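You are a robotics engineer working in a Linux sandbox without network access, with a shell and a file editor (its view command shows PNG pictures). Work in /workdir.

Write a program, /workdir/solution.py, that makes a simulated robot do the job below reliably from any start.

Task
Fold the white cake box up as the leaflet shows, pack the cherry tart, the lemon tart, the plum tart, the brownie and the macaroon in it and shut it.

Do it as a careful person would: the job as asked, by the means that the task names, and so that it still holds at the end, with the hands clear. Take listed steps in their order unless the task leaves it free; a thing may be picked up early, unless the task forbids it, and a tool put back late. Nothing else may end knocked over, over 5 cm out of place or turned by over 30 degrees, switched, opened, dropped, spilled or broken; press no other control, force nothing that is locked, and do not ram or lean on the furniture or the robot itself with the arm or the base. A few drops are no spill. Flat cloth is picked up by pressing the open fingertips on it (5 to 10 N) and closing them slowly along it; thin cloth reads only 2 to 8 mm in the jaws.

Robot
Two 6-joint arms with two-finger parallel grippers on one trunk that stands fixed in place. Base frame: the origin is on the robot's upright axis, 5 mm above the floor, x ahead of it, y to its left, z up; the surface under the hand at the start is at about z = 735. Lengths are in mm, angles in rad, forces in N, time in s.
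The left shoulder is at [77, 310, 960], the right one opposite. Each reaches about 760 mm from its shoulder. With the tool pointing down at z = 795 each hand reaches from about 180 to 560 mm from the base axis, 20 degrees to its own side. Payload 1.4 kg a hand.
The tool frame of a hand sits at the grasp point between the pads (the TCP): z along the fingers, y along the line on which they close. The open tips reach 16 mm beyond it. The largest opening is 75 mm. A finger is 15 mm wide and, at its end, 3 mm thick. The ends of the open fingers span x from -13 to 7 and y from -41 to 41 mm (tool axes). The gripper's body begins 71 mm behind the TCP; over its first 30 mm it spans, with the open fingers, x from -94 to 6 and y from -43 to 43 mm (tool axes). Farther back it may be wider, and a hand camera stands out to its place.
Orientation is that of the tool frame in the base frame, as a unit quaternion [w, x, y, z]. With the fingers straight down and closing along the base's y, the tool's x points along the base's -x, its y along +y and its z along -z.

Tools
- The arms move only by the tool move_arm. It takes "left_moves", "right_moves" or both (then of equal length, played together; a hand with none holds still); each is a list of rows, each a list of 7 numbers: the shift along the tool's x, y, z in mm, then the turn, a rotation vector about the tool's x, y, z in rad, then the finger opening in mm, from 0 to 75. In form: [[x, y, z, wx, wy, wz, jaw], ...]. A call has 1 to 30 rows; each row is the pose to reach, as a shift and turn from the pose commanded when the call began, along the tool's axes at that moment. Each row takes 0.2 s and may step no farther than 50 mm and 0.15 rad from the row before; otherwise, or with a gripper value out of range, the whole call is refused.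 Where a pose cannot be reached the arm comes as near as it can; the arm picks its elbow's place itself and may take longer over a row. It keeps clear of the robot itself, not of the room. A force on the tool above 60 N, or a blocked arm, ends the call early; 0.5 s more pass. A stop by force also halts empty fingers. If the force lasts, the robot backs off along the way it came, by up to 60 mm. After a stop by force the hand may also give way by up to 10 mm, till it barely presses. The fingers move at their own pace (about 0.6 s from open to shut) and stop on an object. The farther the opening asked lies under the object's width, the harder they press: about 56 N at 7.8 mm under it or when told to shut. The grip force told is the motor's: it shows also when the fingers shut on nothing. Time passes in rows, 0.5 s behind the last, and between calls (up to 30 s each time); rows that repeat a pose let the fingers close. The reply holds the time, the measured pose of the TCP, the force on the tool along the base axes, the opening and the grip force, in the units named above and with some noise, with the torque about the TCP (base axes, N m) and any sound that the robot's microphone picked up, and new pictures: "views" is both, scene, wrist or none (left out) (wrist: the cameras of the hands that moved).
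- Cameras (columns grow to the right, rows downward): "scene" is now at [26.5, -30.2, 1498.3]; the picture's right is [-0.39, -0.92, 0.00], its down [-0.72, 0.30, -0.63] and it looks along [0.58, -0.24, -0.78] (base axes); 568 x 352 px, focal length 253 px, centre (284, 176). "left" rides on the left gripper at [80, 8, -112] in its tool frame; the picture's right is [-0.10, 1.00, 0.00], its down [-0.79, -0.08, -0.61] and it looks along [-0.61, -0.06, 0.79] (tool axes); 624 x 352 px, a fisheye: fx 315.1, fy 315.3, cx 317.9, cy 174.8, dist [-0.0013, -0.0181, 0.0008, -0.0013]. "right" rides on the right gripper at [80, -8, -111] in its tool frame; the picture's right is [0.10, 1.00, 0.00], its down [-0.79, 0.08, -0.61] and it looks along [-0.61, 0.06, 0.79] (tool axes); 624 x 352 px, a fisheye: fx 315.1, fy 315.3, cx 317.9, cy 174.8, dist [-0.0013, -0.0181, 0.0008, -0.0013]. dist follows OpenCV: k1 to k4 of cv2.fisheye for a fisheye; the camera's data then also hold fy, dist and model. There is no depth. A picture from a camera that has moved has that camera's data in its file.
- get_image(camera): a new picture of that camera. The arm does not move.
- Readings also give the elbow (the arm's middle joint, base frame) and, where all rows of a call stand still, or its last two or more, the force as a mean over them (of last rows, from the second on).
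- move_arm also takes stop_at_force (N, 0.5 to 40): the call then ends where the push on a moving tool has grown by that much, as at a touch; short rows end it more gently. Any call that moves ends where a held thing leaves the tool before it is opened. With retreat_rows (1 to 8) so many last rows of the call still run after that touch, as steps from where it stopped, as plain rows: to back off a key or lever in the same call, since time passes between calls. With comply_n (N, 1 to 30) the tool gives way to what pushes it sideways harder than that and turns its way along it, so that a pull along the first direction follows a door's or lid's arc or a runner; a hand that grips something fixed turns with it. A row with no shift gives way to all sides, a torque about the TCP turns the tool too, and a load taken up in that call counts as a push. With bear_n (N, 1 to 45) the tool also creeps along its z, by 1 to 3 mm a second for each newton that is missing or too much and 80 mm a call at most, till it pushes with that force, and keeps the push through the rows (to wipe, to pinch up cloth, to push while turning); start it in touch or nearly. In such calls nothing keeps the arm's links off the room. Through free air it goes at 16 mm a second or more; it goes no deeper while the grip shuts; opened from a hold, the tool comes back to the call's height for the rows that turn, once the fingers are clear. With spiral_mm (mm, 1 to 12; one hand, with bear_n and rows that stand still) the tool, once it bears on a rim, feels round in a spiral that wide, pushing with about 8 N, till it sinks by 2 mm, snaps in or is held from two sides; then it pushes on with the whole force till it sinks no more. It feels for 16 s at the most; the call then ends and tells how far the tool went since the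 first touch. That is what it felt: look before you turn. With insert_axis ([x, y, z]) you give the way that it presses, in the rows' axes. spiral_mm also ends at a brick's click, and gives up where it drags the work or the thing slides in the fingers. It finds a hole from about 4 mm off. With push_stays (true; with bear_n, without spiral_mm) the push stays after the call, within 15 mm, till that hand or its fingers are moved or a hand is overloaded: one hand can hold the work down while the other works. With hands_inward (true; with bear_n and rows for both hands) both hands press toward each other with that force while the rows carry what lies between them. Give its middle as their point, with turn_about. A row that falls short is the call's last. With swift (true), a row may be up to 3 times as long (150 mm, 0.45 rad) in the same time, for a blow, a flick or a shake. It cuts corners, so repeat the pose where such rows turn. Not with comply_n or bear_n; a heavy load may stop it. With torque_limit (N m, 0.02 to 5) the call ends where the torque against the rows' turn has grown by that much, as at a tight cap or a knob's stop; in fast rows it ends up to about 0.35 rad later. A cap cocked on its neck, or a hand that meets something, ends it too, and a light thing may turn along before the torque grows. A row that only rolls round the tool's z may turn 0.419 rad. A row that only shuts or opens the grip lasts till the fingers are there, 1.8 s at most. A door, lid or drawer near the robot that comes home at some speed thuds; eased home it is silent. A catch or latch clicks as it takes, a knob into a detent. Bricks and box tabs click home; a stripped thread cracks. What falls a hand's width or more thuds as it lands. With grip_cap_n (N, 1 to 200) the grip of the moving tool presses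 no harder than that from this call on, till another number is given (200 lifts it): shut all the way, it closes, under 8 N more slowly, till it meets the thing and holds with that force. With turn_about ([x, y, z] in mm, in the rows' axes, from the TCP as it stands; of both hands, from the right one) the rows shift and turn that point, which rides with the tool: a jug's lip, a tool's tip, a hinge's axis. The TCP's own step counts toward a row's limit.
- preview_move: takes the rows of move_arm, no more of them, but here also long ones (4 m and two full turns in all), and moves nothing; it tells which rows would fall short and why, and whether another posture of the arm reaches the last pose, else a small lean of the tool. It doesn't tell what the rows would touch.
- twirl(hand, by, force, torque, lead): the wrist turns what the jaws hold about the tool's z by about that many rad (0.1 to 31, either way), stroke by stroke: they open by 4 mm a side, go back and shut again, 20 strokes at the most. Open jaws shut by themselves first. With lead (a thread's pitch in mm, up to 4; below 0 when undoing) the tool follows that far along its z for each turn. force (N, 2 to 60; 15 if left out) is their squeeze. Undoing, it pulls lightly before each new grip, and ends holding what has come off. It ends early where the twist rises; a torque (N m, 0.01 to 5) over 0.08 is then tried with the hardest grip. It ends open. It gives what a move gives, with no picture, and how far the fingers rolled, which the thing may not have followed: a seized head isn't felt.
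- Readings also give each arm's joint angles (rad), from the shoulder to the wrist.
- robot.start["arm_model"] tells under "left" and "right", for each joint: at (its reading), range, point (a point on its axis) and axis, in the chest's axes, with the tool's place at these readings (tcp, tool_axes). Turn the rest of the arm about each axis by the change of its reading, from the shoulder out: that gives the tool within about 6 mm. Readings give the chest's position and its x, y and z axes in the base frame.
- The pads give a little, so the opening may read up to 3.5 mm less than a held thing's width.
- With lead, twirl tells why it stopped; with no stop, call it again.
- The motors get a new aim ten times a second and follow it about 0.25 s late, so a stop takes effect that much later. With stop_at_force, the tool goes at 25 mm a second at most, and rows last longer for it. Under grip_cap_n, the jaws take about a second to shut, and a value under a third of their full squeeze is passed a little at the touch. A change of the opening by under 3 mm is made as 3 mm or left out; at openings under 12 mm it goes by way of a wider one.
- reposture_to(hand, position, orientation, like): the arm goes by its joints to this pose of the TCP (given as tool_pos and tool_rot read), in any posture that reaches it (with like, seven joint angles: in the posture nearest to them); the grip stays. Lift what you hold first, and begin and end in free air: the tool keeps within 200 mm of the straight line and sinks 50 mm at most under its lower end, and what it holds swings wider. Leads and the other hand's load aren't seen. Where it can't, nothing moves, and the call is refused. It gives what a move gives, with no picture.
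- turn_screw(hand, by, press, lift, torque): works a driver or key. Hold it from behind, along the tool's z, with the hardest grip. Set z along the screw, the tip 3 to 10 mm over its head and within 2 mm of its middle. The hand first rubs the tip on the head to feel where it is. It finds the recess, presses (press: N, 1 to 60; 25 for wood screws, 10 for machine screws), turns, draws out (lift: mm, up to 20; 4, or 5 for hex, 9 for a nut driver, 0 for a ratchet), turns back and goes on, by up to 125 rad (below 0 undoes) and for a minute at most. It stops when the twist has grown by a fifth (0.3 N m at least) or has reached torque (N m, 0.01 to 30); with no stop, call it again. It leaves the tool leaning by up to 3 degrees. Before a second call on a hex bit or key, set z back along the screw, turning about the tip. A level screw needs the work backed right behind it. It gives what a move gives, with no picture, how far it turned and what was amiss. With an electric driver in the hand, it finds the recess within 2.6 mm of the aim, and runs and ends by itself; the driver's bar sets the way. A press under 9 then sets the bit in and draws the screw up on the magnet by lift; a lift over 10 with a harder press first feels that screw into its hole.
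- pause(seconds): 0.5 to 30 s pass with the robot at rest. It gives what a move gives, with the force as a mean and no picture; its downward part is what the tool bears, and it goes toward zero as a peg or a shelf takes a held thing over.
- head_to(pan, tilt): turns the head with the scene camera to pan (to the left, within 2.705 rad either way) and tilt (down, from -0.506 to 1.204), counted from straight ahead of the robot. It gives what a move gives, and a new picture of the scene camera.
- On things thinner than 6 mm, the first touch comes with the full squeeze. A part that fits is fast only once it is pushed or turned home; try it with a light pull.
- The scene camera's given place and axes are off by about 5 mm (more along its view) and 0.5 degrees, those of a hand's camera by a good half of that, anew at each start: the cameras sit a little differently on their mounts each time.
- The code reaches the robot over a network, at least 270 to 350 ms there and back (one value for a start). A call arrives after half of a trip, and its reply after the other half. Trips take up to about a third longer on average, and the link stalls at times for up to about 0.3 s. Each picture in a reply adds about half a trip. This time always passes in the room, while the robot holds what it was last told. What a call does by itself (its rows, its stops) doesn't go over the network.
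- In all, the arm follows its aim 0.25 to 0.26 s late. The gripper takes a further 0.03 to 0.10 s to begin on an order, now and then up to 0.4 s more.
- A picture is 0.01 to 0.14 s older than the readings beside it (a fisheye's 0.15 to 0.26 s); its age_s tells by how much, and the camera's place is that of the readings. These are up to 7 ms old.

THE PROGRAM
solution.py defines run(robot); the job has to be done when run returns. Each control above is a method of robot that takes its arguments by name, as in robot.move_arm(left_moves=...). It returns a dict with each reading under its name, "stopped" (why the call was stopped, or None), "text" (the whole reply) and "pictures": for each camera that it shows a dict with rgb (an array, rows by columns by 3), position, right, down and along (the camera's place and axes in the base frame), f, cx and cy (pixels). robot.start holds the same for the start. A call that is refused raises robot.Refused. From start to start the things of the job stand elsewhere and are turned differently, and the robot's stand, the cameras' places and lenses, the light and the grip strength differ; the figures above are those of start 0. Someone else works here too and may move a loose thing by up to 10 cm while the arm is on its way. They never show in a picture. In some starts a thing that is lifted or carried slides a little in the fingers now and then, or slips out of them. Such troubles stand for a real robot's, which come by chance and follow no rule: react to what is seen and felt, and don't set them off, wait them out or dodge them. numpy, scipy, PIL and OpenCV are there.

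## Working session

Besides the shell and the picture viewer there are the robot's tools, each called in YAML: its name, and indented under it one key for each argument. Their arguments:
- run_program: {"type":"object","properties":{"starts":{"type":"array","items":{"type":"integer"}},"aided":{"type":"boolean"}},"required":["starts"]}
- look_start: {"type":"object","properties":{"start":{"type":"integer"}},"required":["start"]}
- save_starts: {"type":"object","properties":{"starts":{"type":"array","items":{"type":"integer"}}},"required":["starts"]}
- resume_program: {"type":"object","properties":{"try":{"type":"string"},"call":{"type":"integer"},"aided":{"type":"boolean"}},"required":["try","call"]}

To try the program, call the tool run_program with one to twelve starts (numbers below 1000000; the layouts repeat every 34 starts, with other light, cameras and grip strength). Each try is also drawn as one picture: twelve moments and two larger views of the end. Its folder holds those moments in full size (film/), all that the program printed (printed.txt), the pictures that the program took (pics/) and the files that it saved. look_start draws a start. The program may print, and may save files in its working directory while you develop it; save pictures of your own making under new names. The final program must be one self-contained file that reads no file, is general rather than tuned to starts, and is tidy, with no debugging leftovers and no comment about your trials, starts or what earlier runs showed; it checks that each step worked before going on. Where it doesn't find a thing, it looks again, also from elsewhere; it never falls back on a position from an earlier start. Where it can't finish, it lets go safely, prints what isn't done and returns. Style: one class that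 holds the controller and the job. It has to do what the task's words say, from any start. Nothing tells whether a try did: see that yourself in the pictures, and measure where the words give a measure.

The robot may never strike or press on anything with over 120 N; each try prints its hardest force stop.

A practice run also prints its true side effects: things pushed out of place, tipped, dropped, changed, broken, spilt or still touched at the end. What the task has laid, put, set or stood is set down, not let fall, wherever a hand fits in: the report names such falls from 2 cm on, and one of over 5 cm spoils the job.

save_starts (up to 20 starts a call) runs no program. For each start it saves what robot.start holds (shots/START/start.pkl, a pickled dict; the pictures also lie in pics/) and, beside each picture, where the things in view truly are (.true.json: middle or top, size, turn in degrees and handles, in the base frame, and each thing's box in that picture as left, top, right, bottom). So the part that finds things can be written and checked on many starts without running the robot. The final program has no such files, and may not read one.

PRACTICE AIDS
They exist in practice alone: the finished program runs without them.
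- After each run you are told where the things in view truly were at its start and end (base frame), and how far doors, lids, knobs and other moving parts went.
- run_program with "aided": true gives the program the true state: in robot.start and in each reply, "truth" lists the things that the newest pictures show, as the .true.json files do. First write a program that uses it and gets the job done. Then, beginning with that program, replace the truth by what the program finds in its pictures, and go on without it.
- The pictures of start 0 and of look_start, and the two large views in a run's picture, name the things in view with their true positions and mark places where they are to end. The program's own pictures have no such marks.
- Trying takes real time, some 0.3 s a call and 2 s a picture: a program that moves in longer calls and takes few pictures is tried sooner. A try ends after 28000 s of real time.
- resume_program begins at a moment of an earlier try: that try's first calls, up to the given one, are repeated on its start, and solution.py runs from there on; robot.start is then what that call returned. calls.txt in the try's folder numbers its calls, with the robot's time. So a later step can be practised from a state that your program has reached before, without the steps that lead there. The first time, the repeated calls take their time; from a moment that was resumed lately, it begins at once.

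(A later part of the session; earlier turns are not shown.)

View /tmp/a.png

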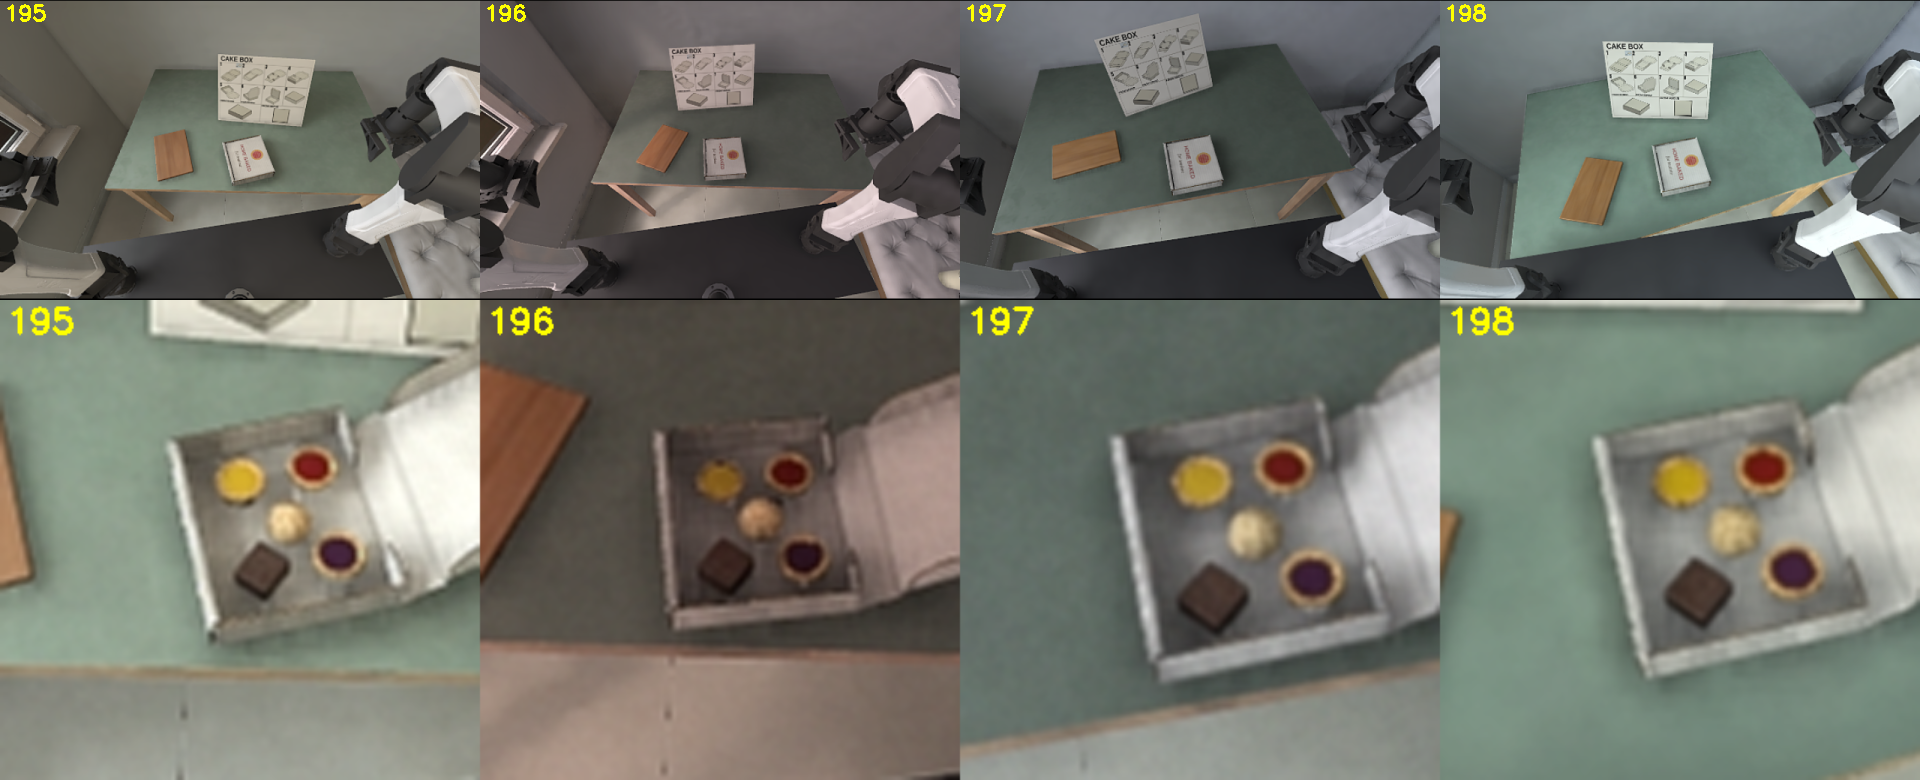

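run_program:
  starts: [199,200,201,202,203,204,205,206,207,208,209,210]

```text
start 199: the program ran to its end; ended at 1241 s after 313 calls; force stops 0; side effects: none; picture: runs/193_start199/film.png
truly, at the start (base frame, mm): white cake box middle [478.0, -219.0, 743.0], turned 169.0 degrees; cherry tart middle [523.0, 82.0, 765.0], turned -128.0 degrees; white cake box inside top [478.0, -220.0, 745.0], turned 169.0 degrees; lemon tart middle [573.0, 145.0, 765.0], turned -91.0 degrees; plum tart middle [623.0, 207.0, 765.0], turned -54.0 degrees; brownie middle [604.0, 63.0, 766.0], turned -120.0 degrees; macaroon middle [660.0, 134.0, 766.0], turned -128.0 degrees; white cake box right front ear middle [383.0, -90.0, 743.0], turned to 0.0 degrees (shut 90.0, open 0.0); white cake box right side middle [363.0, -197.0, 743.0], turned to 0.0 degrees (shut 90.0, open 0.0); white cake box right back ear middle [344.0, -302.0, 743.0], turned to 0.0 degrees (shut 90.0, open 0.0); white cake box front wall middle [498.0, -113.0, 743.0], turned to -0.0 degrees (shut 90.0, open 0.0); white cake box wall top middle [502.0, -90.0, 743.0], turned to -0.0 degrees (shut 90.0, open 0.0); white cake box inner wall middle [507.0, -67.0, 743.0], turned to 0.0 degrees (shut 90.0, open 0.0); white cake box back wall middle [458.0, -324.0, 743.0], turned to -0.0 degrees (shut 90.0, open 0.0); white cake box right lid wing middle [333.0, -407.0, 743.0], turned to 0.0 degrees (shut 90.0, open 0.0); cooling board middle [602.0, 122.0, 748.0], turned -38.0 degrees
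truly, at the end (base frame, mm): white cake box inside top [421.0, -84.0, 745.0], turned -175.0 degrees; white cake box back wall middle [428.0, -169.0, 764.0], turned to 88.4 degrees (shut 90.0, open 0.0)
truly, parts that move: white cake box right front ear turns from 90 (shut) to 0 (open) degrees: 0 at the start, -19.4 to 144.9 on the way, 89.5 at the end; white cake box right side turns from 90 (shut) to 0 (open) degrees: 0 at the start, 0 to 143 on the way, 90 at the end; white cake box right back ear turns from 90 (shut) to 0 (open) degrees: 0 at the start, -19.4 to 172 on the way, 89.4 at the end; white cake box front wall turns from 90 (shut) to 0 (open) degrees: -0 at the start, -0.1 to 91.5 on the way, 89.3 at the end; white cake box wall top turns from 90 (shut) to 0 (open) degrees: -0 at the start, -0.1 to 123.6 on the way, 90.7 at the end; white cake box inner wall turns from 90 (shut) to 0 (open) degrees: 0 at the start, -0.6 to 105.6 on the way, 88.3 at the end; white cake box back wall turns from 90 (shut) to 0 (open) degrees: -0 at the start, -0.6 to 90.8 on the way, 88.4 at the end; white cake box right lid wing turns from 90 (shut) to 0 (open) degrees: 0 at the start, 0 to 165.3 on the way, 88.5 at the end
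The box is folded, packed and shut.

start 200: the program ran to its end; ended at 1250 s after 317 calls; force stops 0; side effects: none; picture: runs/193_start200/film.png
truly, at the start (base frame, mm): white cake box middle [485.0, -19.0, 738.0], turned -168.0 degrees; cherry tart middle [411.0, 355.0, 759.0], turned 155.0 degrees; white cake box inside top [486.0, -21.0, 740.0], turned -168.0 degrees; lemon tart middle [483.0, 320.0, 759.0], turned -168.0 degrees; plum tart middle [555.0, 286.0, 759.0], turned -131.0 degrees; brownie middle [411.0, 272.0, 761.0], turned 163.0 degrees; macaroon middle [492.0, 233.0, 761.0], turned 155.0 degrees; white cake box right side middle [370.0, -42.0, 738.0], turned to 0.0 degrees (shut 90.0, open 0.0); white cake box right front ear middle [349.0, 64.0, 738.0], turned to 0.0 degrees (shut 90.0, open 0.0); white cake box right back ear middle [392.0, -147.0, 738.0], turned to 0.0 degrees (shut 90.0, open 0.0); cooling board middle [468.0, 287.0, 743.0], turned -115.0 degrees; white cake box front wall middle [464.0, 86.0, 738.0], turned to -0.0 degrees (shut 90.0, open 0.0); white cake box wall top middle [459.0, 110.0, 738.0], turned to -0.0 degrees (shut 90.0, open 0.0); white cake box inner wall middle [454.0, 133.0, 738.0], turned to 0.0 degrees (shut 90.0, open 0.0); white cake box back wall middle [507.0, -124.0, 738.0], turned to -0.0 degrees (shut 90.0, open 0.0); white cake box right lid wing middle [422.0, -248.0, 738.0], turned to 0.0 degrees (shut 90.0, open 0.0)
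truly, at the end (base frame, mm): white cake box middle [427.0, -77.0, 738.0], turned -175.0 degrees; white cake box inside top [427.0, -79.0, 740.0], turned -175.0 degrees; cooling board middle [468.0, 287.0, 743.0], turned -115.0 degrees; white cake box right back ear middle [362.0, -167.0, 759.0], turned to 89.4 degrees (shut 90.0, open 0.0); white cake box back wall middle [435.0, -164.0, 759.0], turned to 88.7 degrees (shut 90.0, open 0.0)
truly, parts that move: white cake box right side turns from 90 (shut) to 0 (open) degrees: 0 at the start, 0 to 142.1 on the way, 89.4 at the end; white cake box right front ear turns from 90 (shut) to 0 (open) degrees: 0 at the start, -16.9 to 148.6 on the way, 89.5 at the end; white cake box right back ear turns from 90 (shut) to 0 (open) degrees: 0 at the start, -16.8 to 172 on the way, 89.4 at the end; white cake box front wall turns from 90 (shut) to 0 (open) degrees: -0 at the start, -0.1 to 91.4 on the way, 89.3 at the end; white cake box wall top turns from 90 (shut) to 0 (open) degrees: -0 at the start, -0 to 126.6 on the way, 90.9 at the end; white cake box inner wall turns from 90 (shut) to 0 (open) degrees: 0 at the start, -1.1 to 111.4 on the way, 88.2 at the end; white cake box back wall turns from 90 (shut) to 0 (open) degrees: -0 at the start, -1.3 to 90.8 on the way, 88.7 at the end; white cake box right lid wing turns from 90 (shut) to 0 (open) degrees: 0 at the start, 0 to 164 on the way, 87.7 at the end
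The box is folded, packed and shut.

start 201: the program ran to its end; ended at 1425 s after 309 calls; force stops 0; side effects: none; picture: runs/193_start201/film.png
truly, at the start (base frame, mm): white cake box middle [410.0, -6.0, 733.0], turned -164.0 degrees; cherry tart middle [317.0, 403.0, 754.0], turned 107.0 degrees; white cake box inside top [411.0, -7.0, 734.0], turned -164.0 degrees; lemon tart middle [339.0, 326.0, 754.0], turned 144.0 degrees; plum tart middle [361.0, 250.0, 754.0], turned -179.0 degrees; brownie middle [255.0, 349.0, 755.0], turned 115.0 degrees; macaroon middle [280.0, 262.0, 756.0], turned 107.0 degrees; cooling board middle [304.0, 316.0, 737.0], turned -163.0 degrees; white cake box right front ear middle [268.0, 67.0, 733.0], turned to 0.0 degrees (shut 90.0, open 0.0); white cake box right side middle [297.0, -38.0, 733.0], turned to 0.0 degrees (shut 90.0, open 0.0); white cake box front wall middle [381.0, 97.0, 733.0], turned to -0.0 degrees (shut 90.0, open 0.0); white cake box wall top middle [374.0, 120.0, 733.0], turned to -0.0 degrees (shut 90.0, open 0.0); white cake box inner wall middle [368.0, 143.0, 733.0], turned to 0.0 degrees (shut 90.0, open 0.0); white cake box right back ear middle [327.0, -140.0, 733.0], turned to 0.0 degrees (shut 90.0, open 0.0); white cake box back wall middle [440.0, -109.0, 733.0], turned to -0.0 degrees (shut 90.0, open 0.0); white cake box left front ear middle [493.0, 131.0, 733.0], turned to 0.0 degrees (shut 90.0, open 0.0)
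truly, at the end (base frame, mm): white cake box middle [393.0, -10.0, 733.0], turned -169.0 degrees; cherry tart middle [445.0, -40.0, 745.0], turned 32.0 degrees; white cake box inside top [393.0, -11.0, 734.0], turned -169.0 degrees; lemon tart middle [353.0, -64.0, 745.0], turned 38.0 degrees; plum tart middle [433.0, 27.0, 745.0], turned -164.0 degrees; brownie middle [255.0, 349.0, 755.0], turned 115.0 degrees; macaroon middle [280.0, 262.0, 756.0], turned 107.0 degrees; cooling board middle [304.0, 316.0, 737.0], turned -163.0 degrees; white cake box lid flap middle [441.0, -266.0, 855.0], turned to 61.1 degrees (shut 90.0, open 0.0); white cake box right lid wing middle [336.0, -209.0, 812.0], turned to 89.6 degrees (shut 90.0, open 0.0); white cake box lid middle [428.0, -198.0, 797.0], turned to -2.1 degrees (shut 90.0, open 0.0)
truly, parts that move: white cake box right front ear turns from 90 (shut) to 0 (open) degrees: 0 at the start, -53.7 to 152.5 on the way, 89.5 at the end; white cake box right side turns from 90 (shut) to 0 (open) degrees: 0 at the start, 0 to 153.2 on the way, 89.7 at the end; white cake box front wall turns from 90 (shut) to 0 (open) degrees: -0 at the start, -0.1 to 90.8 on the way, 89.3 at the end; white cake box wall top turns from 90 (shut) to 0 (open) degrees: -0 at the start, -0 to 123.6 on the way, 94.9 at the end; white cake box inner wall turns from 90 (shut) to 0 (open) degrees: 0 at the start, -1.2 to 109.8 on the way, 84 at the end; white cake box right back ear turns from 90 (shut) to 0 (open) degrees: 0 at the start, -53.7 to 167.9 on the way, 94 at the end; white cake box back wall turns from 90 (shut) to 0 (open) degrees: -0 at the start, -0.1 to 82.2 on the way, 33 at the end; white cake box left front ear turns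 from 90 (shut) to 0 (open) degrees: 0 at the start, -24.3 to 146.1 on the way, 89.5 at the end
A try to fold the other side up failed: the left arm cannot reach a pose.
A try to fold the other side up failed: the box cannot be slid to where the arms reach it.
A try to fold the back wall up failed: a move fell short.
A try to pack the brownie failed: the arms do not reach.
A try to pack the brownie failed: the arms do not reach.
A try to pack the brownie failed: the arms do not reach.
A try to pack the brownie failed: the arms do not reach.
Not done: pack the brownie, pack the macaroon, shut the lid.

start 202: the program ran to its end; ended at 1313 s after 332 calls; force stops 0; side effects: none; picture: runs/193_start202/film.png
truly, at the start (base frame, mm): white cake box middle [437.0, -156.0, 745.0], turned -154.0 degrees; cherry tart middle [516.0, 118.0, 767.0], turned 8.0 degrees; white cake box inside top [438.0, -157.0, 747.0], turned -154.0 degrees; lemon tart middle [436.0, 108.0, 767.0], turned 45.0 degrees; plum tart middle [357.0, 97.0, 767.0], turned 82.0 degrees; brownie middle [471.0, 187.0, 768.0], turned 16.0 degrees; macaroon middle [381.0, 176.0, 768.0], turned 8.0 degrees; white cake box right front ear middle [284.0, -110.0, 745.0], turned to 0.0 degrees (shut 90.0, open 0.0); cooling board middle [431.0, 144.0, 750.0], turned 98.0 degrees; white cake box front wall middle [389.0, -59.0, 745.0], turned to -0.0 degrees (shut 90.0, open 0.0); white cake box right side middle [332.0, -208.0, 745.0], turned to 0.0 degrees (shut 90.0, open 0.0); white cake box wall top middle [379.0, -38.0, 745.0], turned to -0.0 degrees (shut 90.0, open 0.0); white cake box inner wall middle [368.0, -17.0, 745.0], turned to 0.0 degrees (shut 90.0, open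 0.0); white cake box right back ear middle [380.0, -303.0, 745.0], turned to 0.0 degrees (shut 90.0, open 0.0); white cake box left front ear middle [493.0, -6.0, 745.0], turned to 0.0 degrees (shut 90.0, open 0.0); white cake box back wall middle [485.0, -252.0, 745.0], turned to -0.0 degrees (shut 90.0, open 0.0)
truly, at the end (base frame, mm): white cake box middle [410.0, -80.0, 745.0], turned -176.0 degrees; white cake box inside top [410.0, -82.0, 747.0], turned -176.0 degrees; white cake box right back ear middle [342.0, -168.0, 766.0], turned to 89.4 degrees (shut 90.0, open 0.0); white cake box back wall middle [415.0, -167.0, 766.0], turned to 87.9 degrees (shut 90.0, open 0.0)
truly, parts that move: white cake box right front ear turns from 90 (shut) to 0 (open) degrees: 0 at the start, -8.4 to 151.6 on the way, 89.5 at the end; white cake box front wall turns from 90 (shut) to 0 (open) degrees: -0 at the start, -0.1 to 91.4 on the way, 89.3 at the end; white cake box right side turns from 90 (shut) to 0 (open) degrees: 0 at the start, 0 to 138.3 on the way, 89.6 at the end; white cake box wall top turns from 90 (shut) to 0 (open) degrees: -0 at the start, -0 to 130 on the way, 90.8 at the end; white cake box inner wall turns from 90 (shut) to 0 (open) degrees: 0 at the start, -1.2 to 110.4 on the way, 88.3 at the end; white cake box right back ear turns from 90 (shut) to 0 (open) degrees: 0 at the start, -8.4 to 172 on the way, 89.4 at the end; white cake box left front ear turns from 90 (shut) to 0 (open) degrees: 0 at the start, -25.7 to 145.2 on the way, 89.5 at the end; white cake box back wall turns from 90 (shut) to 0 (open) degrees: -0 at the start, -4 to 90.7 on the way, 87.9 at the end
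The box is folded, packed and shut.

start 203: the program ran to its end; ended at 1394 s after 337 calls; force stops 0; side effects: none; picture: runs/193_start203/film.png
truly, at the start (base frame, mm): white cake box middle [479.0, -208.0, 740.0], turned 158.0 degrees; cherry tart middle [729.0, 100.0, 761.0], turned 14.0 degrees; white cake box inside top [479.0, -209.0, 742.0], turned 158.0 degrees; lemon tart middle [651.0, 82.0, 761.0], turned 51.0 degrees; plum tart middle [573.0, 64.0, 761.0], turned 88.0 degrees; brownie middle [677.0, 164.0, 763.0], turned 22.0 degrees; macaroon middle [589.0, 144.0, 763.0], turned 14.0 degrees; white cake box right side middle [371.0, -163.0, 740.0], turned to 0.0 degrees (shut 90.0, open 0.0); white cake box right front ear middle [413.0, -63.0, 740.0], turned to 0.0 degrees (shut 90.0, open 0.0); white cake box right back ear middle [331.0, -262.0, 740.0], turned to 0.0 degrees (shut 90.0, open 0.0); white cake box front wall middle [520.0, -109.0, 740.0], turned to -0.0 degrees (shut 90.0, open 0.0); white cake box back wall middle [438.0, -307.0, 740.0], turned to -0.0 degrees (shut 90.0, open 0.0); white cake box wall top middle [529.0, -87.0, 740.0], turned to -0.0 degrees (shut 90.0, open 0.0); white cake box right lid wing middle [299.0, -363.0, 740.0], turned to 0.0 degrees (shut 90.0, open 0.0); white cake box inner wall middle [538.0, -65.0, 740.0], turned to 0.0 degrees (shut 90.0, open 0.0); white cake box lid middle [399.0, -401.0, 740.0], turned to 0.0 degrees (shut 90.0, open 0.0)
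truly, at the end (base frame, mm): white cake box middle [422.0, -84.0, 740.0], turned 174.0 degrees; white cake box inside top [422.0, -86.0, 742.0], turned 174.0 degrees; white cake box right back ear middle [341.0, -160.0, 761.0], turned to 89.5 degrees (shut 90.0, open 0.0); white cake box back wall middle [414.0, -170.0, 761.0], turned to 89.6 degrees (shut 90.0, open 0.0)
truly, parts that move: white cake box right side turns from 90 (shut) to 0 (open) degrees: 0 at the start, 0 to 142.6 on the way, 89.4 at the end; white cake box right front ear turns from 90 (shut) to 0 (open) degrees: 0 at the start, -18.2 to 138.5 on the way, 89.5 at the end; white cake box right back ear turns from 90 (shut) to 0 (open) degrees: 0 at the start, -18.2 to 172 on the way, 89.5 at the end; white cake box front wall turns from 90 (shut) to 0 (open) degrees: -0 at the start, -0.1 to 91.3 on the way, 89.3 at the end; white cake box back wall turns from 90 (shut) to 0 (open) degrees: -0 at the start, -0.1 to 90.8 on the way, 89.6 at the end; white cake box wall top turns from 90 (shut) to 0 (open) degrees: -0 at the start, -0.1 to 125.3 on the way, 91.1 at the end; white cake box right lid wing turns from 90 (shut) to 0 (open) degrees: 0 at the start, 0 to 163.5 on the way, 90.5 at the end; white cake box inner wall turns from 90 (shut) to 0 (open) degrees: 0 at the start, -0.6 to 105.9 on the way, 88 at the end
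The box is folded, packed and shut.

start 204: the program ran to its end; ended at 1293 s after 316 calls; force stops 0; side effects: none; picture: runs/193_start204/film.png
truly, at the start (base frame, mm): white cake box middle [455.0, -252.0, 736.0], turned 179.0 degrees; cherry tart middle [754.0, 150.0, 758.0], turned 83.0 degrees; white cake box inside top [455.0, -254.0, 738.0], turned 179.0 degrees; lemon tart middle [743.0, 71.0, 758.0], turned 120.0 degrees; plum tart middle [731.0, -8.0, 758.0], turned 157.0 degrees; brownie middle [675.0, 125.0, 759.0], turned 91.0 degrees; macaroon middle [663.0, 36.0, 759.0], turned 83.0 degrees; white cake box right front ear middle [340.0, -141.0, 736.0], turned to 0.0 degrees (shut 90.0, open 0.0); white cake box right side middle [338.0, -250.0, 736.0], turned to 0.0 degrees (shut 90.0, open 0.0); white cake box front wall middle [457.0, -145.0, 736.0], turned to -0.0 degrees (shut 90.0, open 0.0); white cake box wall top middle [458.0, -121.0, 736.0], turned to -0.0 degrees (shut 90.0, open 0.0); white cake box inner wall middle [458.0, -98.0, 736.0], turned to 0.0 degrees (shut 90.0, open 0.0); white cake box right back ear middle [336.0, -356.0, 736.0], turned to 0.0 degrees (shut 90.0, open 0.0); white cake box left front ear middle [574.0, -146.0, 736.0], turned to 0.0 degrees (shut 90.0, open 0.0); white cake box back wall middle [453.0, -359.0, 736.0], turned to -0.0 degrees (shut 90.0, open 0.0); white cake box left side middle [572.0, -255.0, 736.0], turned to 0.0 degrees (shut 90.0, open 0.0)
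truly, at the end (base frame, mm): white cake box inside top [441.0, -142.0, 738.0], turned 175.0 degrees; white cake box right back ear middle [360.0, -217.0, 757.0], turned to 89.4 degrees (shut 90.0, open 0.0); white cake box back wall middle [433.0, -227.0, 757.0], turned to 88.2 degrees (shut 90.0, open 0.0); white cake box right lid wing middle [348.0, -136.0, 759.0], turned to 87.7 degrees (shut 90.0, open 0.0); white cake box right side middle [344.0, -132.0, 757.0], turned to 89.3 degrees (shut 90.0, open 0.0)
truly, parts that move: white cake box right front ear turns from 90 (shut) to 0 (open) degrees: 0 at the start, -17.9 to 152 on the way, 89.5 at the end; white cake box right side turns from 90 (shut) to 0 (open) degrees: 0 at the start, 0 to 142.6 on the way, 89.3 at the end; white cake box front wall turns from 90 (shut) to 0 (open) degrees: -0 at the start, -0.1 to 91.3 on the way, 89.3 at the end; white cake box wall top turns from 90 (shut) to 0 (open) degrees: -0 at the start, -0.1 to 120.5 on the way, 90.6 at the end; white cake box inner wall turns from 90 (shut) to 0 (open) degrees: 0 at the start, -1.2 to 107.9 on the way, 88.4 at the end; white cake box right back ear turns from 90 (shut) to 0 (open) degrees: 0 at the start, -17.8 to 172 on the way, 89.4 at the end; white cake box left front ear turns from 90 (shut) to 0 (open) degrees: 0 at the start, -20.2 to 152.9 on the way, 89.5 at the end; white cake box back wall turns from 90 (shut) to 0 (open) degrees: -0 at the start, -0.5 to 90.8 on the way, 88.2 at the end
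The box is folded, packed and shut.

start 205: the program ran to its end; ended at 1317 s after 341 calls; force stops 1, the hardest at 60 N; side effects: none; picture: runs/193_start205/film.png
truly, at the start (base frame, mm): white cake box middle [507.0, -183.0, 744.0], turned -161.0 degrees; cherry tart middle [500.0, 230.0, 765.0], turned 52.0 degrees; white cake box inside top [508.0, -185.0, 745.0], turned -161.0 degrees; lemon tart middle [450.0, 168.0, 765.0], turned 89.0 degrees; plum tart middle [400.0, 106.0, 765.0], turned 126.0 degrees; brownie middle [420.0, 249.0, 766.0], turned 60.0 degrees; macaroon middle [363.0, 179.0, 767.0], turned 52.0 degrees; white cake box right front ear middle [361.0, -117.0, 744.0], turned to 0.0 degrees (shut 90.0, open 0.0); white cake box inner wall middle [458.0, -37.0, 744.0], turned to 0.0 degrees (shut 90.0, open 0.0); white cake box wall top middle [465.0, -59.0, 744.0], turned to -0.0 degrees (shut 90.0, open 0.0); white cake box right side middle [396.0, -220.0, 744.0], turned to 0.0 degrees (shut 90.0, open 0.0); white cake box front wall middle [473.0, -82.0, 744.0], turned to -0.0 degrees (shut 90.0, open 0.0); cooling board middle [421.0, 191.0, 748.0], turned 142.0 degrees; white cake box right back ear middle [430.0, -321.0, 744.0], turned to 0.0 degrees (shut 90.0, open 0.0); white cake box left front ear middle [583.0, -43.0, 744.0], turned to 0.0 degrees (shut 90.0, open 0.0); white cake box back wall middle [541.0, -285.0, 744.0], turned to -0.0 degrees (shut 90.0, open 0.0)
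truly, at the end (base frame, mm): white cake box middle [425.0, -80.0, 744.0], turned -176.0 degrees; white cake box inside top [425.0, -82.0, 745.0], turned -176.0 degrees; white cake box right back ear middle [358.0, -169.0, 764.0], turned to 89.3 degrees (shut 90.0, open 0.0); cooling board middle [421.0, 191.0, 748.0], turned 142.0 degrees; white cake box back wall middle [431.0, -167.0, 764.0], turned to 87.7 degrees (shut 90.0, open 0.0)
truly, parts that move: white cake box right front ear turns from 90 (shut) to 0 (open) degrees: 0 at the start, -20.7 to 147.3 on the way, 89.5 at the end; white cake box inner wall turns from 90 (shut) to 0 (open) degrees: 0 at the start, -1.1 to 108.5 on the way, 88.8 at the end; white cake box wall top turns from 90 (shut) to 0 (open) degrees: -0 at the start, -0 to 130.5 on the way, 90.4 at the end; white cake box right side turns from 90 (shut) to 0 (open) degrees: 0 at the start, 0 to 143.6 on the way, 89.6 at the end; white cake box front wall turns from 90 (shut) to 0 (open) degrees: -0 at the start, -0.1 to 91.6 on the way, 89.3 at the end; white cake box right back ear turns from 90 (shut) to 0 (open) degrees: 0 at the start, -20.7 to 172 on the way, 89.3 at the end; white cake box left front ear turns from 90 (shut) to 0 (open) degrees: 0 at the start, -16.8 to 144 on the way, 89.5 at the end; white cake box back wall turns from 90 (shut) to 0 (open) degrees: -0 at the start, -0.1 to 90.9 on the way, 87.7 at the end
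A try to roll the inner wall over and lock its tabs failed: the tabs did not click home.
The box is folded, packed and shut.

start 206: the program ran to its end; ended at 1276 s after 310 calls; force stops 0; side effects: none; picture: runs/193_start206/film.png
truly, at the start (base frame, mm): white cake box middle [365.0, -83.0, 747.0], turned -158.0 degrees; cherry tart middle [521.0, 304.0, 768.0], turned 77.0 degrees; white cake box inside top [366.0, -84.0, 748.0], turned -158.0 degrees; lemon tart middle [503.0, 226.0, 768.0], turned 114.0 degrees; plum tart middle [484.0, 148.0, 768.0], turned 151.0 degrees; brownie middle [440.0, 286.0, 769.0], turned 85.0 degrees; macaroon middle [419.0, 199.0, 770.0], turned 77.0 degrees; white cake box right front ear middle [216.0, -26.0, 747.0], turned to 0.0 degrees (shut 90.0, open 0.0); white cake box right side middle [257.0, -127.0, 747.0], turned to 0.0 degrees (shut 90.0, open 0.0); white cake box front wall middle [325.0, 17.0, 747.0], turned to -0.0 degrees (shut 90.0, open 0.0); white cake box wall top middle [316.0, 39.0, 747.0], turned to -0.0 degrees (shut 90.0, open 0.0); white cake box inner wall middle [307.0, 60.0, 747.0], turned to 0.0 degrees (shut 90.0, open 0.0); white cake box right back ear middle [297.0, -225.0, 747.0], turned to 0.0 degrees (shut 90.0, open 0.0); white cake box back wall middle [406.0, -182.0, 747.0], turned to -0.0 degrees (shut 90.0, open 0.0); white cake box left front ear middle [433.0, 62.0, 747.0], turned to 0.0 degrees (shut 90.0, open 0.0); white cake box left side middle [474.0, -39.0, 747.0], turned to 0.0 degrees (shut 90.0, open 0.0)
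truly, at the end (base frame, mm): white cake box middle [425.0, -84.0, 747.0], turned -176.0 degrees; white cake box inside top [425.0, -85.0, 748.0], turned -176.0 degrees; white cake box right back ear middle [358.0, -172.0, 767.0], turned to 89.5 degrees (shut 90.0, open 0.0); cooling board middle [466.0, 234.0, 751.0], turned 167.0 degrees; white cake box back wall middle [431.0, -170.0, 768.0], turned to 89.0 degrees (shut 90.0, open 0.0)
truly, parts that move: white cake box right front ear turns from 90 (shut) to 0 (open) degrees: 0 at the start, -19.3 to 146.3 on the way, 89.5 at the end; white cake box right side turns from 90 (shut) to 0 (open) degrees: 0 at the start, 0 to 144.7 on the way, 89.6 at the end; white cake box front wall turns from 90 (shut) to 0 (open) degrees: -0 at the start, -0.1 to 91.3 on the way, 89.3 at the end; white cake box wall top turns from 90 (shut) to 0 (open) degrees: -0 at the start, -0.1 to 118.1 on the way, 89.3 at the end; white cake box inner wall turns from 90 (shut) to 0 (open) degrees: 0 at the start, -1.1 to 112.1 on the way, 89.7 at the end; white cake box right back ear turns from 90 (shut) to 0 (open) degrees: 0 at the start, -19.6 to 172 on the way, 89.5 at the end; white cake box back wall turns from 90 (shut) to 0 (open) degrees: -0 at the start, -0.2 to 90.8 on the way, 89 at the end; white cake box left front ear turns from 90 (shut) to 0 (open) degrees: 0 at the start, -27.1 to 151.7 on the way, 89.5 at the end
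The box is folded, packed and shut.

start 207: the program ran to its end; ended at 1619 s after 395 calls; force stops 0; side effects: none; picture: runs/193_start207/film.png
truly, at the start (base frame, mm): white cake box middle [359.0, -301.0, 733.0], turned -158.0 degrees; cherry tart middle [356.0, 164.0, 754.0], turned 152.0 degrees; white cake box inside top [360.0, -302.0, 734.0], turned -158.0 degrees; lemon tart middle [426.0, 126.0, 754.0], turned -171.0 degrees; plum tart middle [496.0, 88.0, 754.0], turned -134.0 degrees; brownie middle [352.0, 82.0, 755.0], turned 160.0 degrees; macaroon middle [431.0, 39.0, 756.0], turned 152.0 degrees; white cake box front wall middle [319.0, -202.0, 733.0], turned to -0.1 degrees (shut 90.0, open 0.0); white cake box wall top middle [310.0, -179.0, 733.0], turned to 0.0 degrees (shut 90.0, open 0.0); white cake box inner wall middle [301.0, -158.0, 733.0], turned to 0.0 degrees (shut 90.0, open 0.0); white cake box left front ear middle [426.0, -156.0, 733.0], turned to -0.0 degrees (shut 90.0, open 0.0); white cake box right front ear middle [210.0, -244.0, 733.0], turned to -0.0 degrees (shut 90.0, open 0.0); white cake box left side middle [468.0, -257.0, 733.0], turned to -0.0 degrees (shut 90.0, open 0.0); white cake box right side middle [251.0, -345.0, 733.0], turned to -0.0 degrees (shut 90.0, open 0.0); white cake box back wall middle [400.0, -400.0, 733.0], turned to -0.0 degrees (shut 90.0, open 0.0); white cake box left back ear middle [507.0, -356.0, 733.0], turned to 0.0 degrees (shut 90.0, open 0.0)
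truly, at the end (base frame, mm): white cake box middle [426.0, -122.0, 733.0], turned 176.0 degrees; white cake box inside top [426.0, -124.0, 734.0], turned 176.0 degrees; white cake box back wall middle [420.0, -209.0, 753.0], turned to 87.1 degrees (shut 90.0, open 0.0); white cake box right lid wing middle [334.0, -120.0, 755.0], turned to 89.4 degrees (shut 90.0, open 0.0); white cake box right side middle [330.0, -114.0, 753.0], turned to 90.2 degrees (shut 90.0, open 0.0); white cake box lid middle [426.0, -129.0, 770.0], turned to 95.2 degrees (shut 90.0, open 0.0)
truly, parts that move: white cake box front wall turns from 90 (shut) to 0 (open) degrees: -0.1 at the start, -1.2 to 91 on the way, 89.3 at the end; white cake box wall top turns from 90 (shut) to 0 (open) degrees: 0 at the start, 0 to 129.6 on the way, 92.4 at the end; white cake box inner wall turns from 90 (shut) to 0 (open) degrees: 0 at the start, -0.8 to 109.5 on the way, 86.8 at the end; white cake box left front ear turns from 90 (shut) to 0 (open) degrees: -0 at the start, -6.2 to 152.6 on the way, 89.5 at the end; white cake box right front ear turns from 90 (shut) to 0 (open) degrees: -0 at the start, -5.6 to 146.9 on the way, 89.5 at the end; white cake box left side turns from 90 (shut) to 0 (open) degrees: -0 at the start, -0 to 137.2 on the way, 89.5 at the end; white cake box right side turns from 90 (shut) to 0 (open) degrees: -0 at the start, -0 to 136.5 on the way, 90.2 at the end; white cake box back wall turns from 90 (shut) to 0 (open) degrees: -0 at the start, -2.8 to 90.7 on the way, 87.1 at the end
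The box is folded, packed and shut.

start 208: the program ran to its end; ended at 1217 s after 312 calls; force stops 0; side effects: none; picture: runs/193_start208/film.png
truly, at the start (base frame, mm): white cake box middle [488.0, -15.0, 742.0], turned 171.0 degrees; cherry tart middle [450.0, 364.0, 763.0], turned 177.0 degrees; white cake box inside top [488.0, -17.0, 743.0], turned 171.0 degrees; lemon tart middle [530.0, 359.0, 763.0], turned -146.0 degrees; plum tart middle [609.0, 355.0, 763.0], turned -109.0 degrees; brownie middle [481.0, 288.0, 764.0], turned -175.0 degrees; macaroon middle [571.0, 282.0, 765.0], turned 177.0 degrees; white cake box right side middle [372.0, 4.0, 742.0], turned to 0.0 degrees (shut 90.0, open 0.0); white cake box right back ear middle [355.0, -102.0, 742.0], turned to 0.0 degrees (shut 90.0, open 0.0); white cake box right front ear middle [390.0, 111.0, 742.0], turned to 0.0 degrees (shut 90.0, open 0.0); white cake box right lid wing middle [348.0, -207.0, 742.0], turned to 0.0 degrees (shut 90.0, open 0.0); white cake box back wall middle [471.0, -121.0, 742.0], turned to -0.0 degrees (shut 90.0, open 0.0); white cake box front wall middle [505.0, 91.0, 742.0], turned to -0.0 degrees (shut 90.0, open 0.0); white cake box wall top middle [509.0, 114.0, 742.0], turned to -0.0 degrees (shut 90.0, open 0.0); white cake box inner wall middle [513.0, 137.0, 742.0], turned to 0.0 degrees (shut 90.0, open 0.0); white cake box lid middle [454.0, -222.0, 742.0], turned to 0.0 degrees (shut 90.0, open 0.0)
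truly, at the end (base frame, mm): white cake box middle [427.0, -50.0, 742.0], turned -167.0 degrees; white cake box inside top [428.0, -52.0, 743.0], turned -167.0 degrees; cooling board middle [528.0, 320.0, 746.0], turned -93.0 degrees; white cake box right back ear middle [374.0, -147.0, 762.0], turned to 89.3 degrees (shut 90.0, open 0.0)
truly, parts that move: white cake box right side turns from 90 (shut) to 0 (open) degrees: 0 at the start, 0 to 143.3 on the way, 89.5 at the end; white cake box right back ear turns from 90 (shut) to 0 (open) degrees: 0 at the start, -20.5 to 168.1 on the way, 89.3 at the end; white cake box right front ear turns from 90 (shut) to 0 (open) degrees: 0 at the start, -20.5 to 149.5 on the way, 89.5 at the end; white cake box right lid wing turns from 90 (shut) to 0 (open) degrees: 0 at the start, 0 to 165.4 on the way, 89.7 at the end; white cake box back wall turns from 90 (shut) to 0 (open) degrees: -0 at the start, -0.3 to 90.7 on the way, 87.1 at the end; white cake box front wall turns from 90 (shut) to 0 (open) degrees: -0 at the start, -0.1 to 90.8 on the way, 89.3 at the end; white cake box wall top turns from 90 (shut) to 0 (open) degrees: -0 at the start, -0 to 124.7 on the way, 91.8 at the end; white cake box inner wall turns from 90 (shut) to 0 (open) degrees: 0 at the start, -1.1 to 108.8 on the way, 87.4 at the end
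The box is folded, packed and shut.

start 209: the program ran to its end; ended at 1176 s after 295 calls; force stops 1, the hardest at 60 N; side effects: none; picture: runs/193_start209/film.png
truly, at the start (base frame, mm): white cake box middle [427.0, -176.0, 751.0], turned -161.0 degrees; cherry tart middle [368.0, 200.0, 773.0], turned 180.0 degrees; white cake box inside top [427.0, -177.0, 753.0], turned -161.0 degrees; lemon tart middle [448.0, 199.0, 773.0], turned -143.0 degrees; plum tart middle [528.0, 198.0, 773.0], turned -106.0 degrees; brownie middle [403.0, 125.0, 774.0], turned -172.0 degrees; macaroon middle [493.0, 124.0, 774.0], turned 180.0 degrees; white cake box right front ear middle [281.0, -111.0, 751.0], turned to 0.0 degrees (shut 90.0, open 0.0); white cake box inner wall middle [376.0, -30.0, 751.0], turned to 0.0 degrees (shut 90.0, open 0.0); white cake box wall top middle [384.0, -52.0, 751.0], turned to -0.0 degrees (shut 90.0, open 0.0); white cake box front wall middle [392.0, -74.0, 751.0], turned to -0.0 degrees (shut 90.0, open 0.0); white cake box right side middle [316.0, -214.0, 751.0], turned to 0.0 degrees (shut 90.0, open 0.0); white cake box left front ear middle [502.0, -35.0, 751.0], turned to 0.0 degrees (shut 90.0, open 0.0); white cake box right back ear middle [351.0, -315.0, 751.0], turned to 0.0 degrees (shut 90.0, open 0.0); white cake box left side middle [537.0, -137.0, 751.0], turned to 0.0 degrees (shut 90.0, open 0.0); white cake box back wall middle [462.0, -277.0, 751.0], turned to -0.0 degrees (shut 90.0, open 0.0)
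truly, at the end (base frame, mm): white cake box inside top [414.0, -76.0, 753.0], turned -177.0 degrees; white cake box back wall middle [419.0, -162.0, 772.0], turned to 88.3 degrees (shut 90.0, open 0.0)
truly, parts that move: white cake box right front ear turns from 90 (shut) to 0 (open) degrees: 0 at the start, -18.4 to 150.2 on the way, 89.5 at the end; white cake box inner wall turns from 90 (shut) to 0 (open) degrees: 0 at the start, 0 to 109.7 on the way, 88 at the end; white cake box wall top turns from 90 (shut) to 0 (open) degrees: -0 at the start, -0 to 125.5 on the way, 91.1 at the end; white cake box front wall turns from 90 (shut) to 0 (open) degrees: -0 at the start, -0.1 to 91.3 on the way, 89.3 at the end; white cake box right side turns from 90 (shut) to 0 (open) degrees: 0 at the start, 0 to 142.6 on the way, 89.4 at the end; white cake box left front ear turns from 90 (shut) to 0 (open) degrees: 0 at the start, -21.9 to 144.5 on the way, 89.5 at the end; white cake box right back ear turns from 90 (shut) to 0 (open) degrees: 0 at the start, -18.4 to 172 on the way, 89.4 at the end; white cake box left side turns from 90 (shut) to 0 (open) degrees: 0 at the start, 0 to 144.1 on the way, 89.4 at the end
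The box is folded, packed and shut.

start 210: the program ran to its end; ended at 1220 s after 299 calls; force stops 0; side effects: none; picture: runs/193_start210/film.png
truly, at the start (base frame, mm): white cake box middle [469.0, -120.0, 745.0], turned -170.0 degrees; cherry tart middle [451.0, 229.0, 767.0], turned -153.0 degrees; white cake box inside top [469.0, -121.0, 747.0], turned -170.0 degrees; lemon tart middle [523.0, 265.0, 767.0], turned -116.0 degrees; plum tart middle [594.0, 300.0, 767.0], turned -79.0 degrees; brownie middle [516.0, 178.0, 768.0], turned -145.0 degrees; macaroon middle [597.0, 218.0, 768.0], turned -153.0 degrees; white cake box right front ear middle [335.0, -33.0, 745.0], turned to 0.0 degrees (shut 90.0, open 0.0); white cake box right side middle [354.0, -140.0, 745.0], turned to 0.0 degrees (shut 90.0, open 0.0); white cake box front wall middle [450.0, -14.0, 745.0], turned to -0.0 degrees (shut 90.0, open 0.0); white cake box wall top middle [446.0, 10.0, 745.0], turned to -0.0 degrees (shut 90.0, open 0.0); white cake box right back ear middle [373.0, -245.0, 745.0], turned to 0.0 degrees (shut 90.0, open 0.0); white cake box inner wall middle [442.0, 33.0, 745.0], turned to 0.0 degrees (shut 90.0, open 0.0); white cake box back wall middle [488.0, -225.0, 745.0], turned to -0.0 degrees (shut 90.0, open 0.0); white cake box left front ear middle [565.0, 8.0, 745.0], turned to 0.0 degrees (shut 90.0, open 0.0); white cake box left side middle [584.0, -99.0, 745.0], turned to 0.0 degrees (shut 90.0, open 0.0)
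truly, at the end (base frame, mm): white cake box middle [421.0, -101.0, 745.0], turned -176.0 degrees; white cake box inside top [421.0, -103.0, 747.0], turned -176.0 degrees; white cake box right back ear middle [354.0, -190.0, 766.0], turned to 89.3 degrees (shut 90.0, open 0.0); white cake box back wall middle [428.0, -189.0, 766.0], turned to 87.1 degrees (shut 90.0, open 0.0); white cake box right lid wing middle [330.0, -113.0, 767.0], turned to 90.0 degrees (shut 90.0, open 0.0); white cake box right side middle [325.0, -108.0, 766.0], turned to 89.8 degrees (shut 90.0, open 0.0)
truly, parts that move: white cake box right front ear turns from 90 (shut) to 0 (open) degrees: 0 at the start, -24.5 to 149.7 on the way, 89.5 at the end; white cake box right side turns from 90 (shut) to 0 (open) degrees: 0 at the start, 0 to 147 on the way, 89.8 at the end; white cake box front wall turns from 90 (shut) to 0 (open) degrees: -0 at the start, -0.1 to 90.8 on the way, 89.3 at the end; white cake box wall top turns from 90 (shut) to 0 (open) degrees: -0 at the start, -0 to 131.6 on the way, 94.9 at the end; white cake box right back ear turns from 90 (shut) to 0 (open) degrees: 0 at the start, -24.7 to 172 on the way, 89.3 at the end; white cake box inner wall turns from 90 (shut) to 0 (open) degrees: 0 at the start, -1.2 to 109.7 on the way, 84 at the end; white cake box back wall turns from 90 (shut) to 0 (open) degrees: -0 at the start, -0.1 to 90.8 on the way, 87.1 at the end; white cake box left front ear turns from 90 (shut) to 0 (open) degrees: 0 at the start, -17.5 to 143.4 on the way, 89.5 at the end
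The box is folded, packed and shut.
```

```bash
cd /workdir && python3 dev/inside.py 193 && cp /tmp/a.png /tmp/b.png && python3 dev/ends.py 193
```

```text
400 640
```

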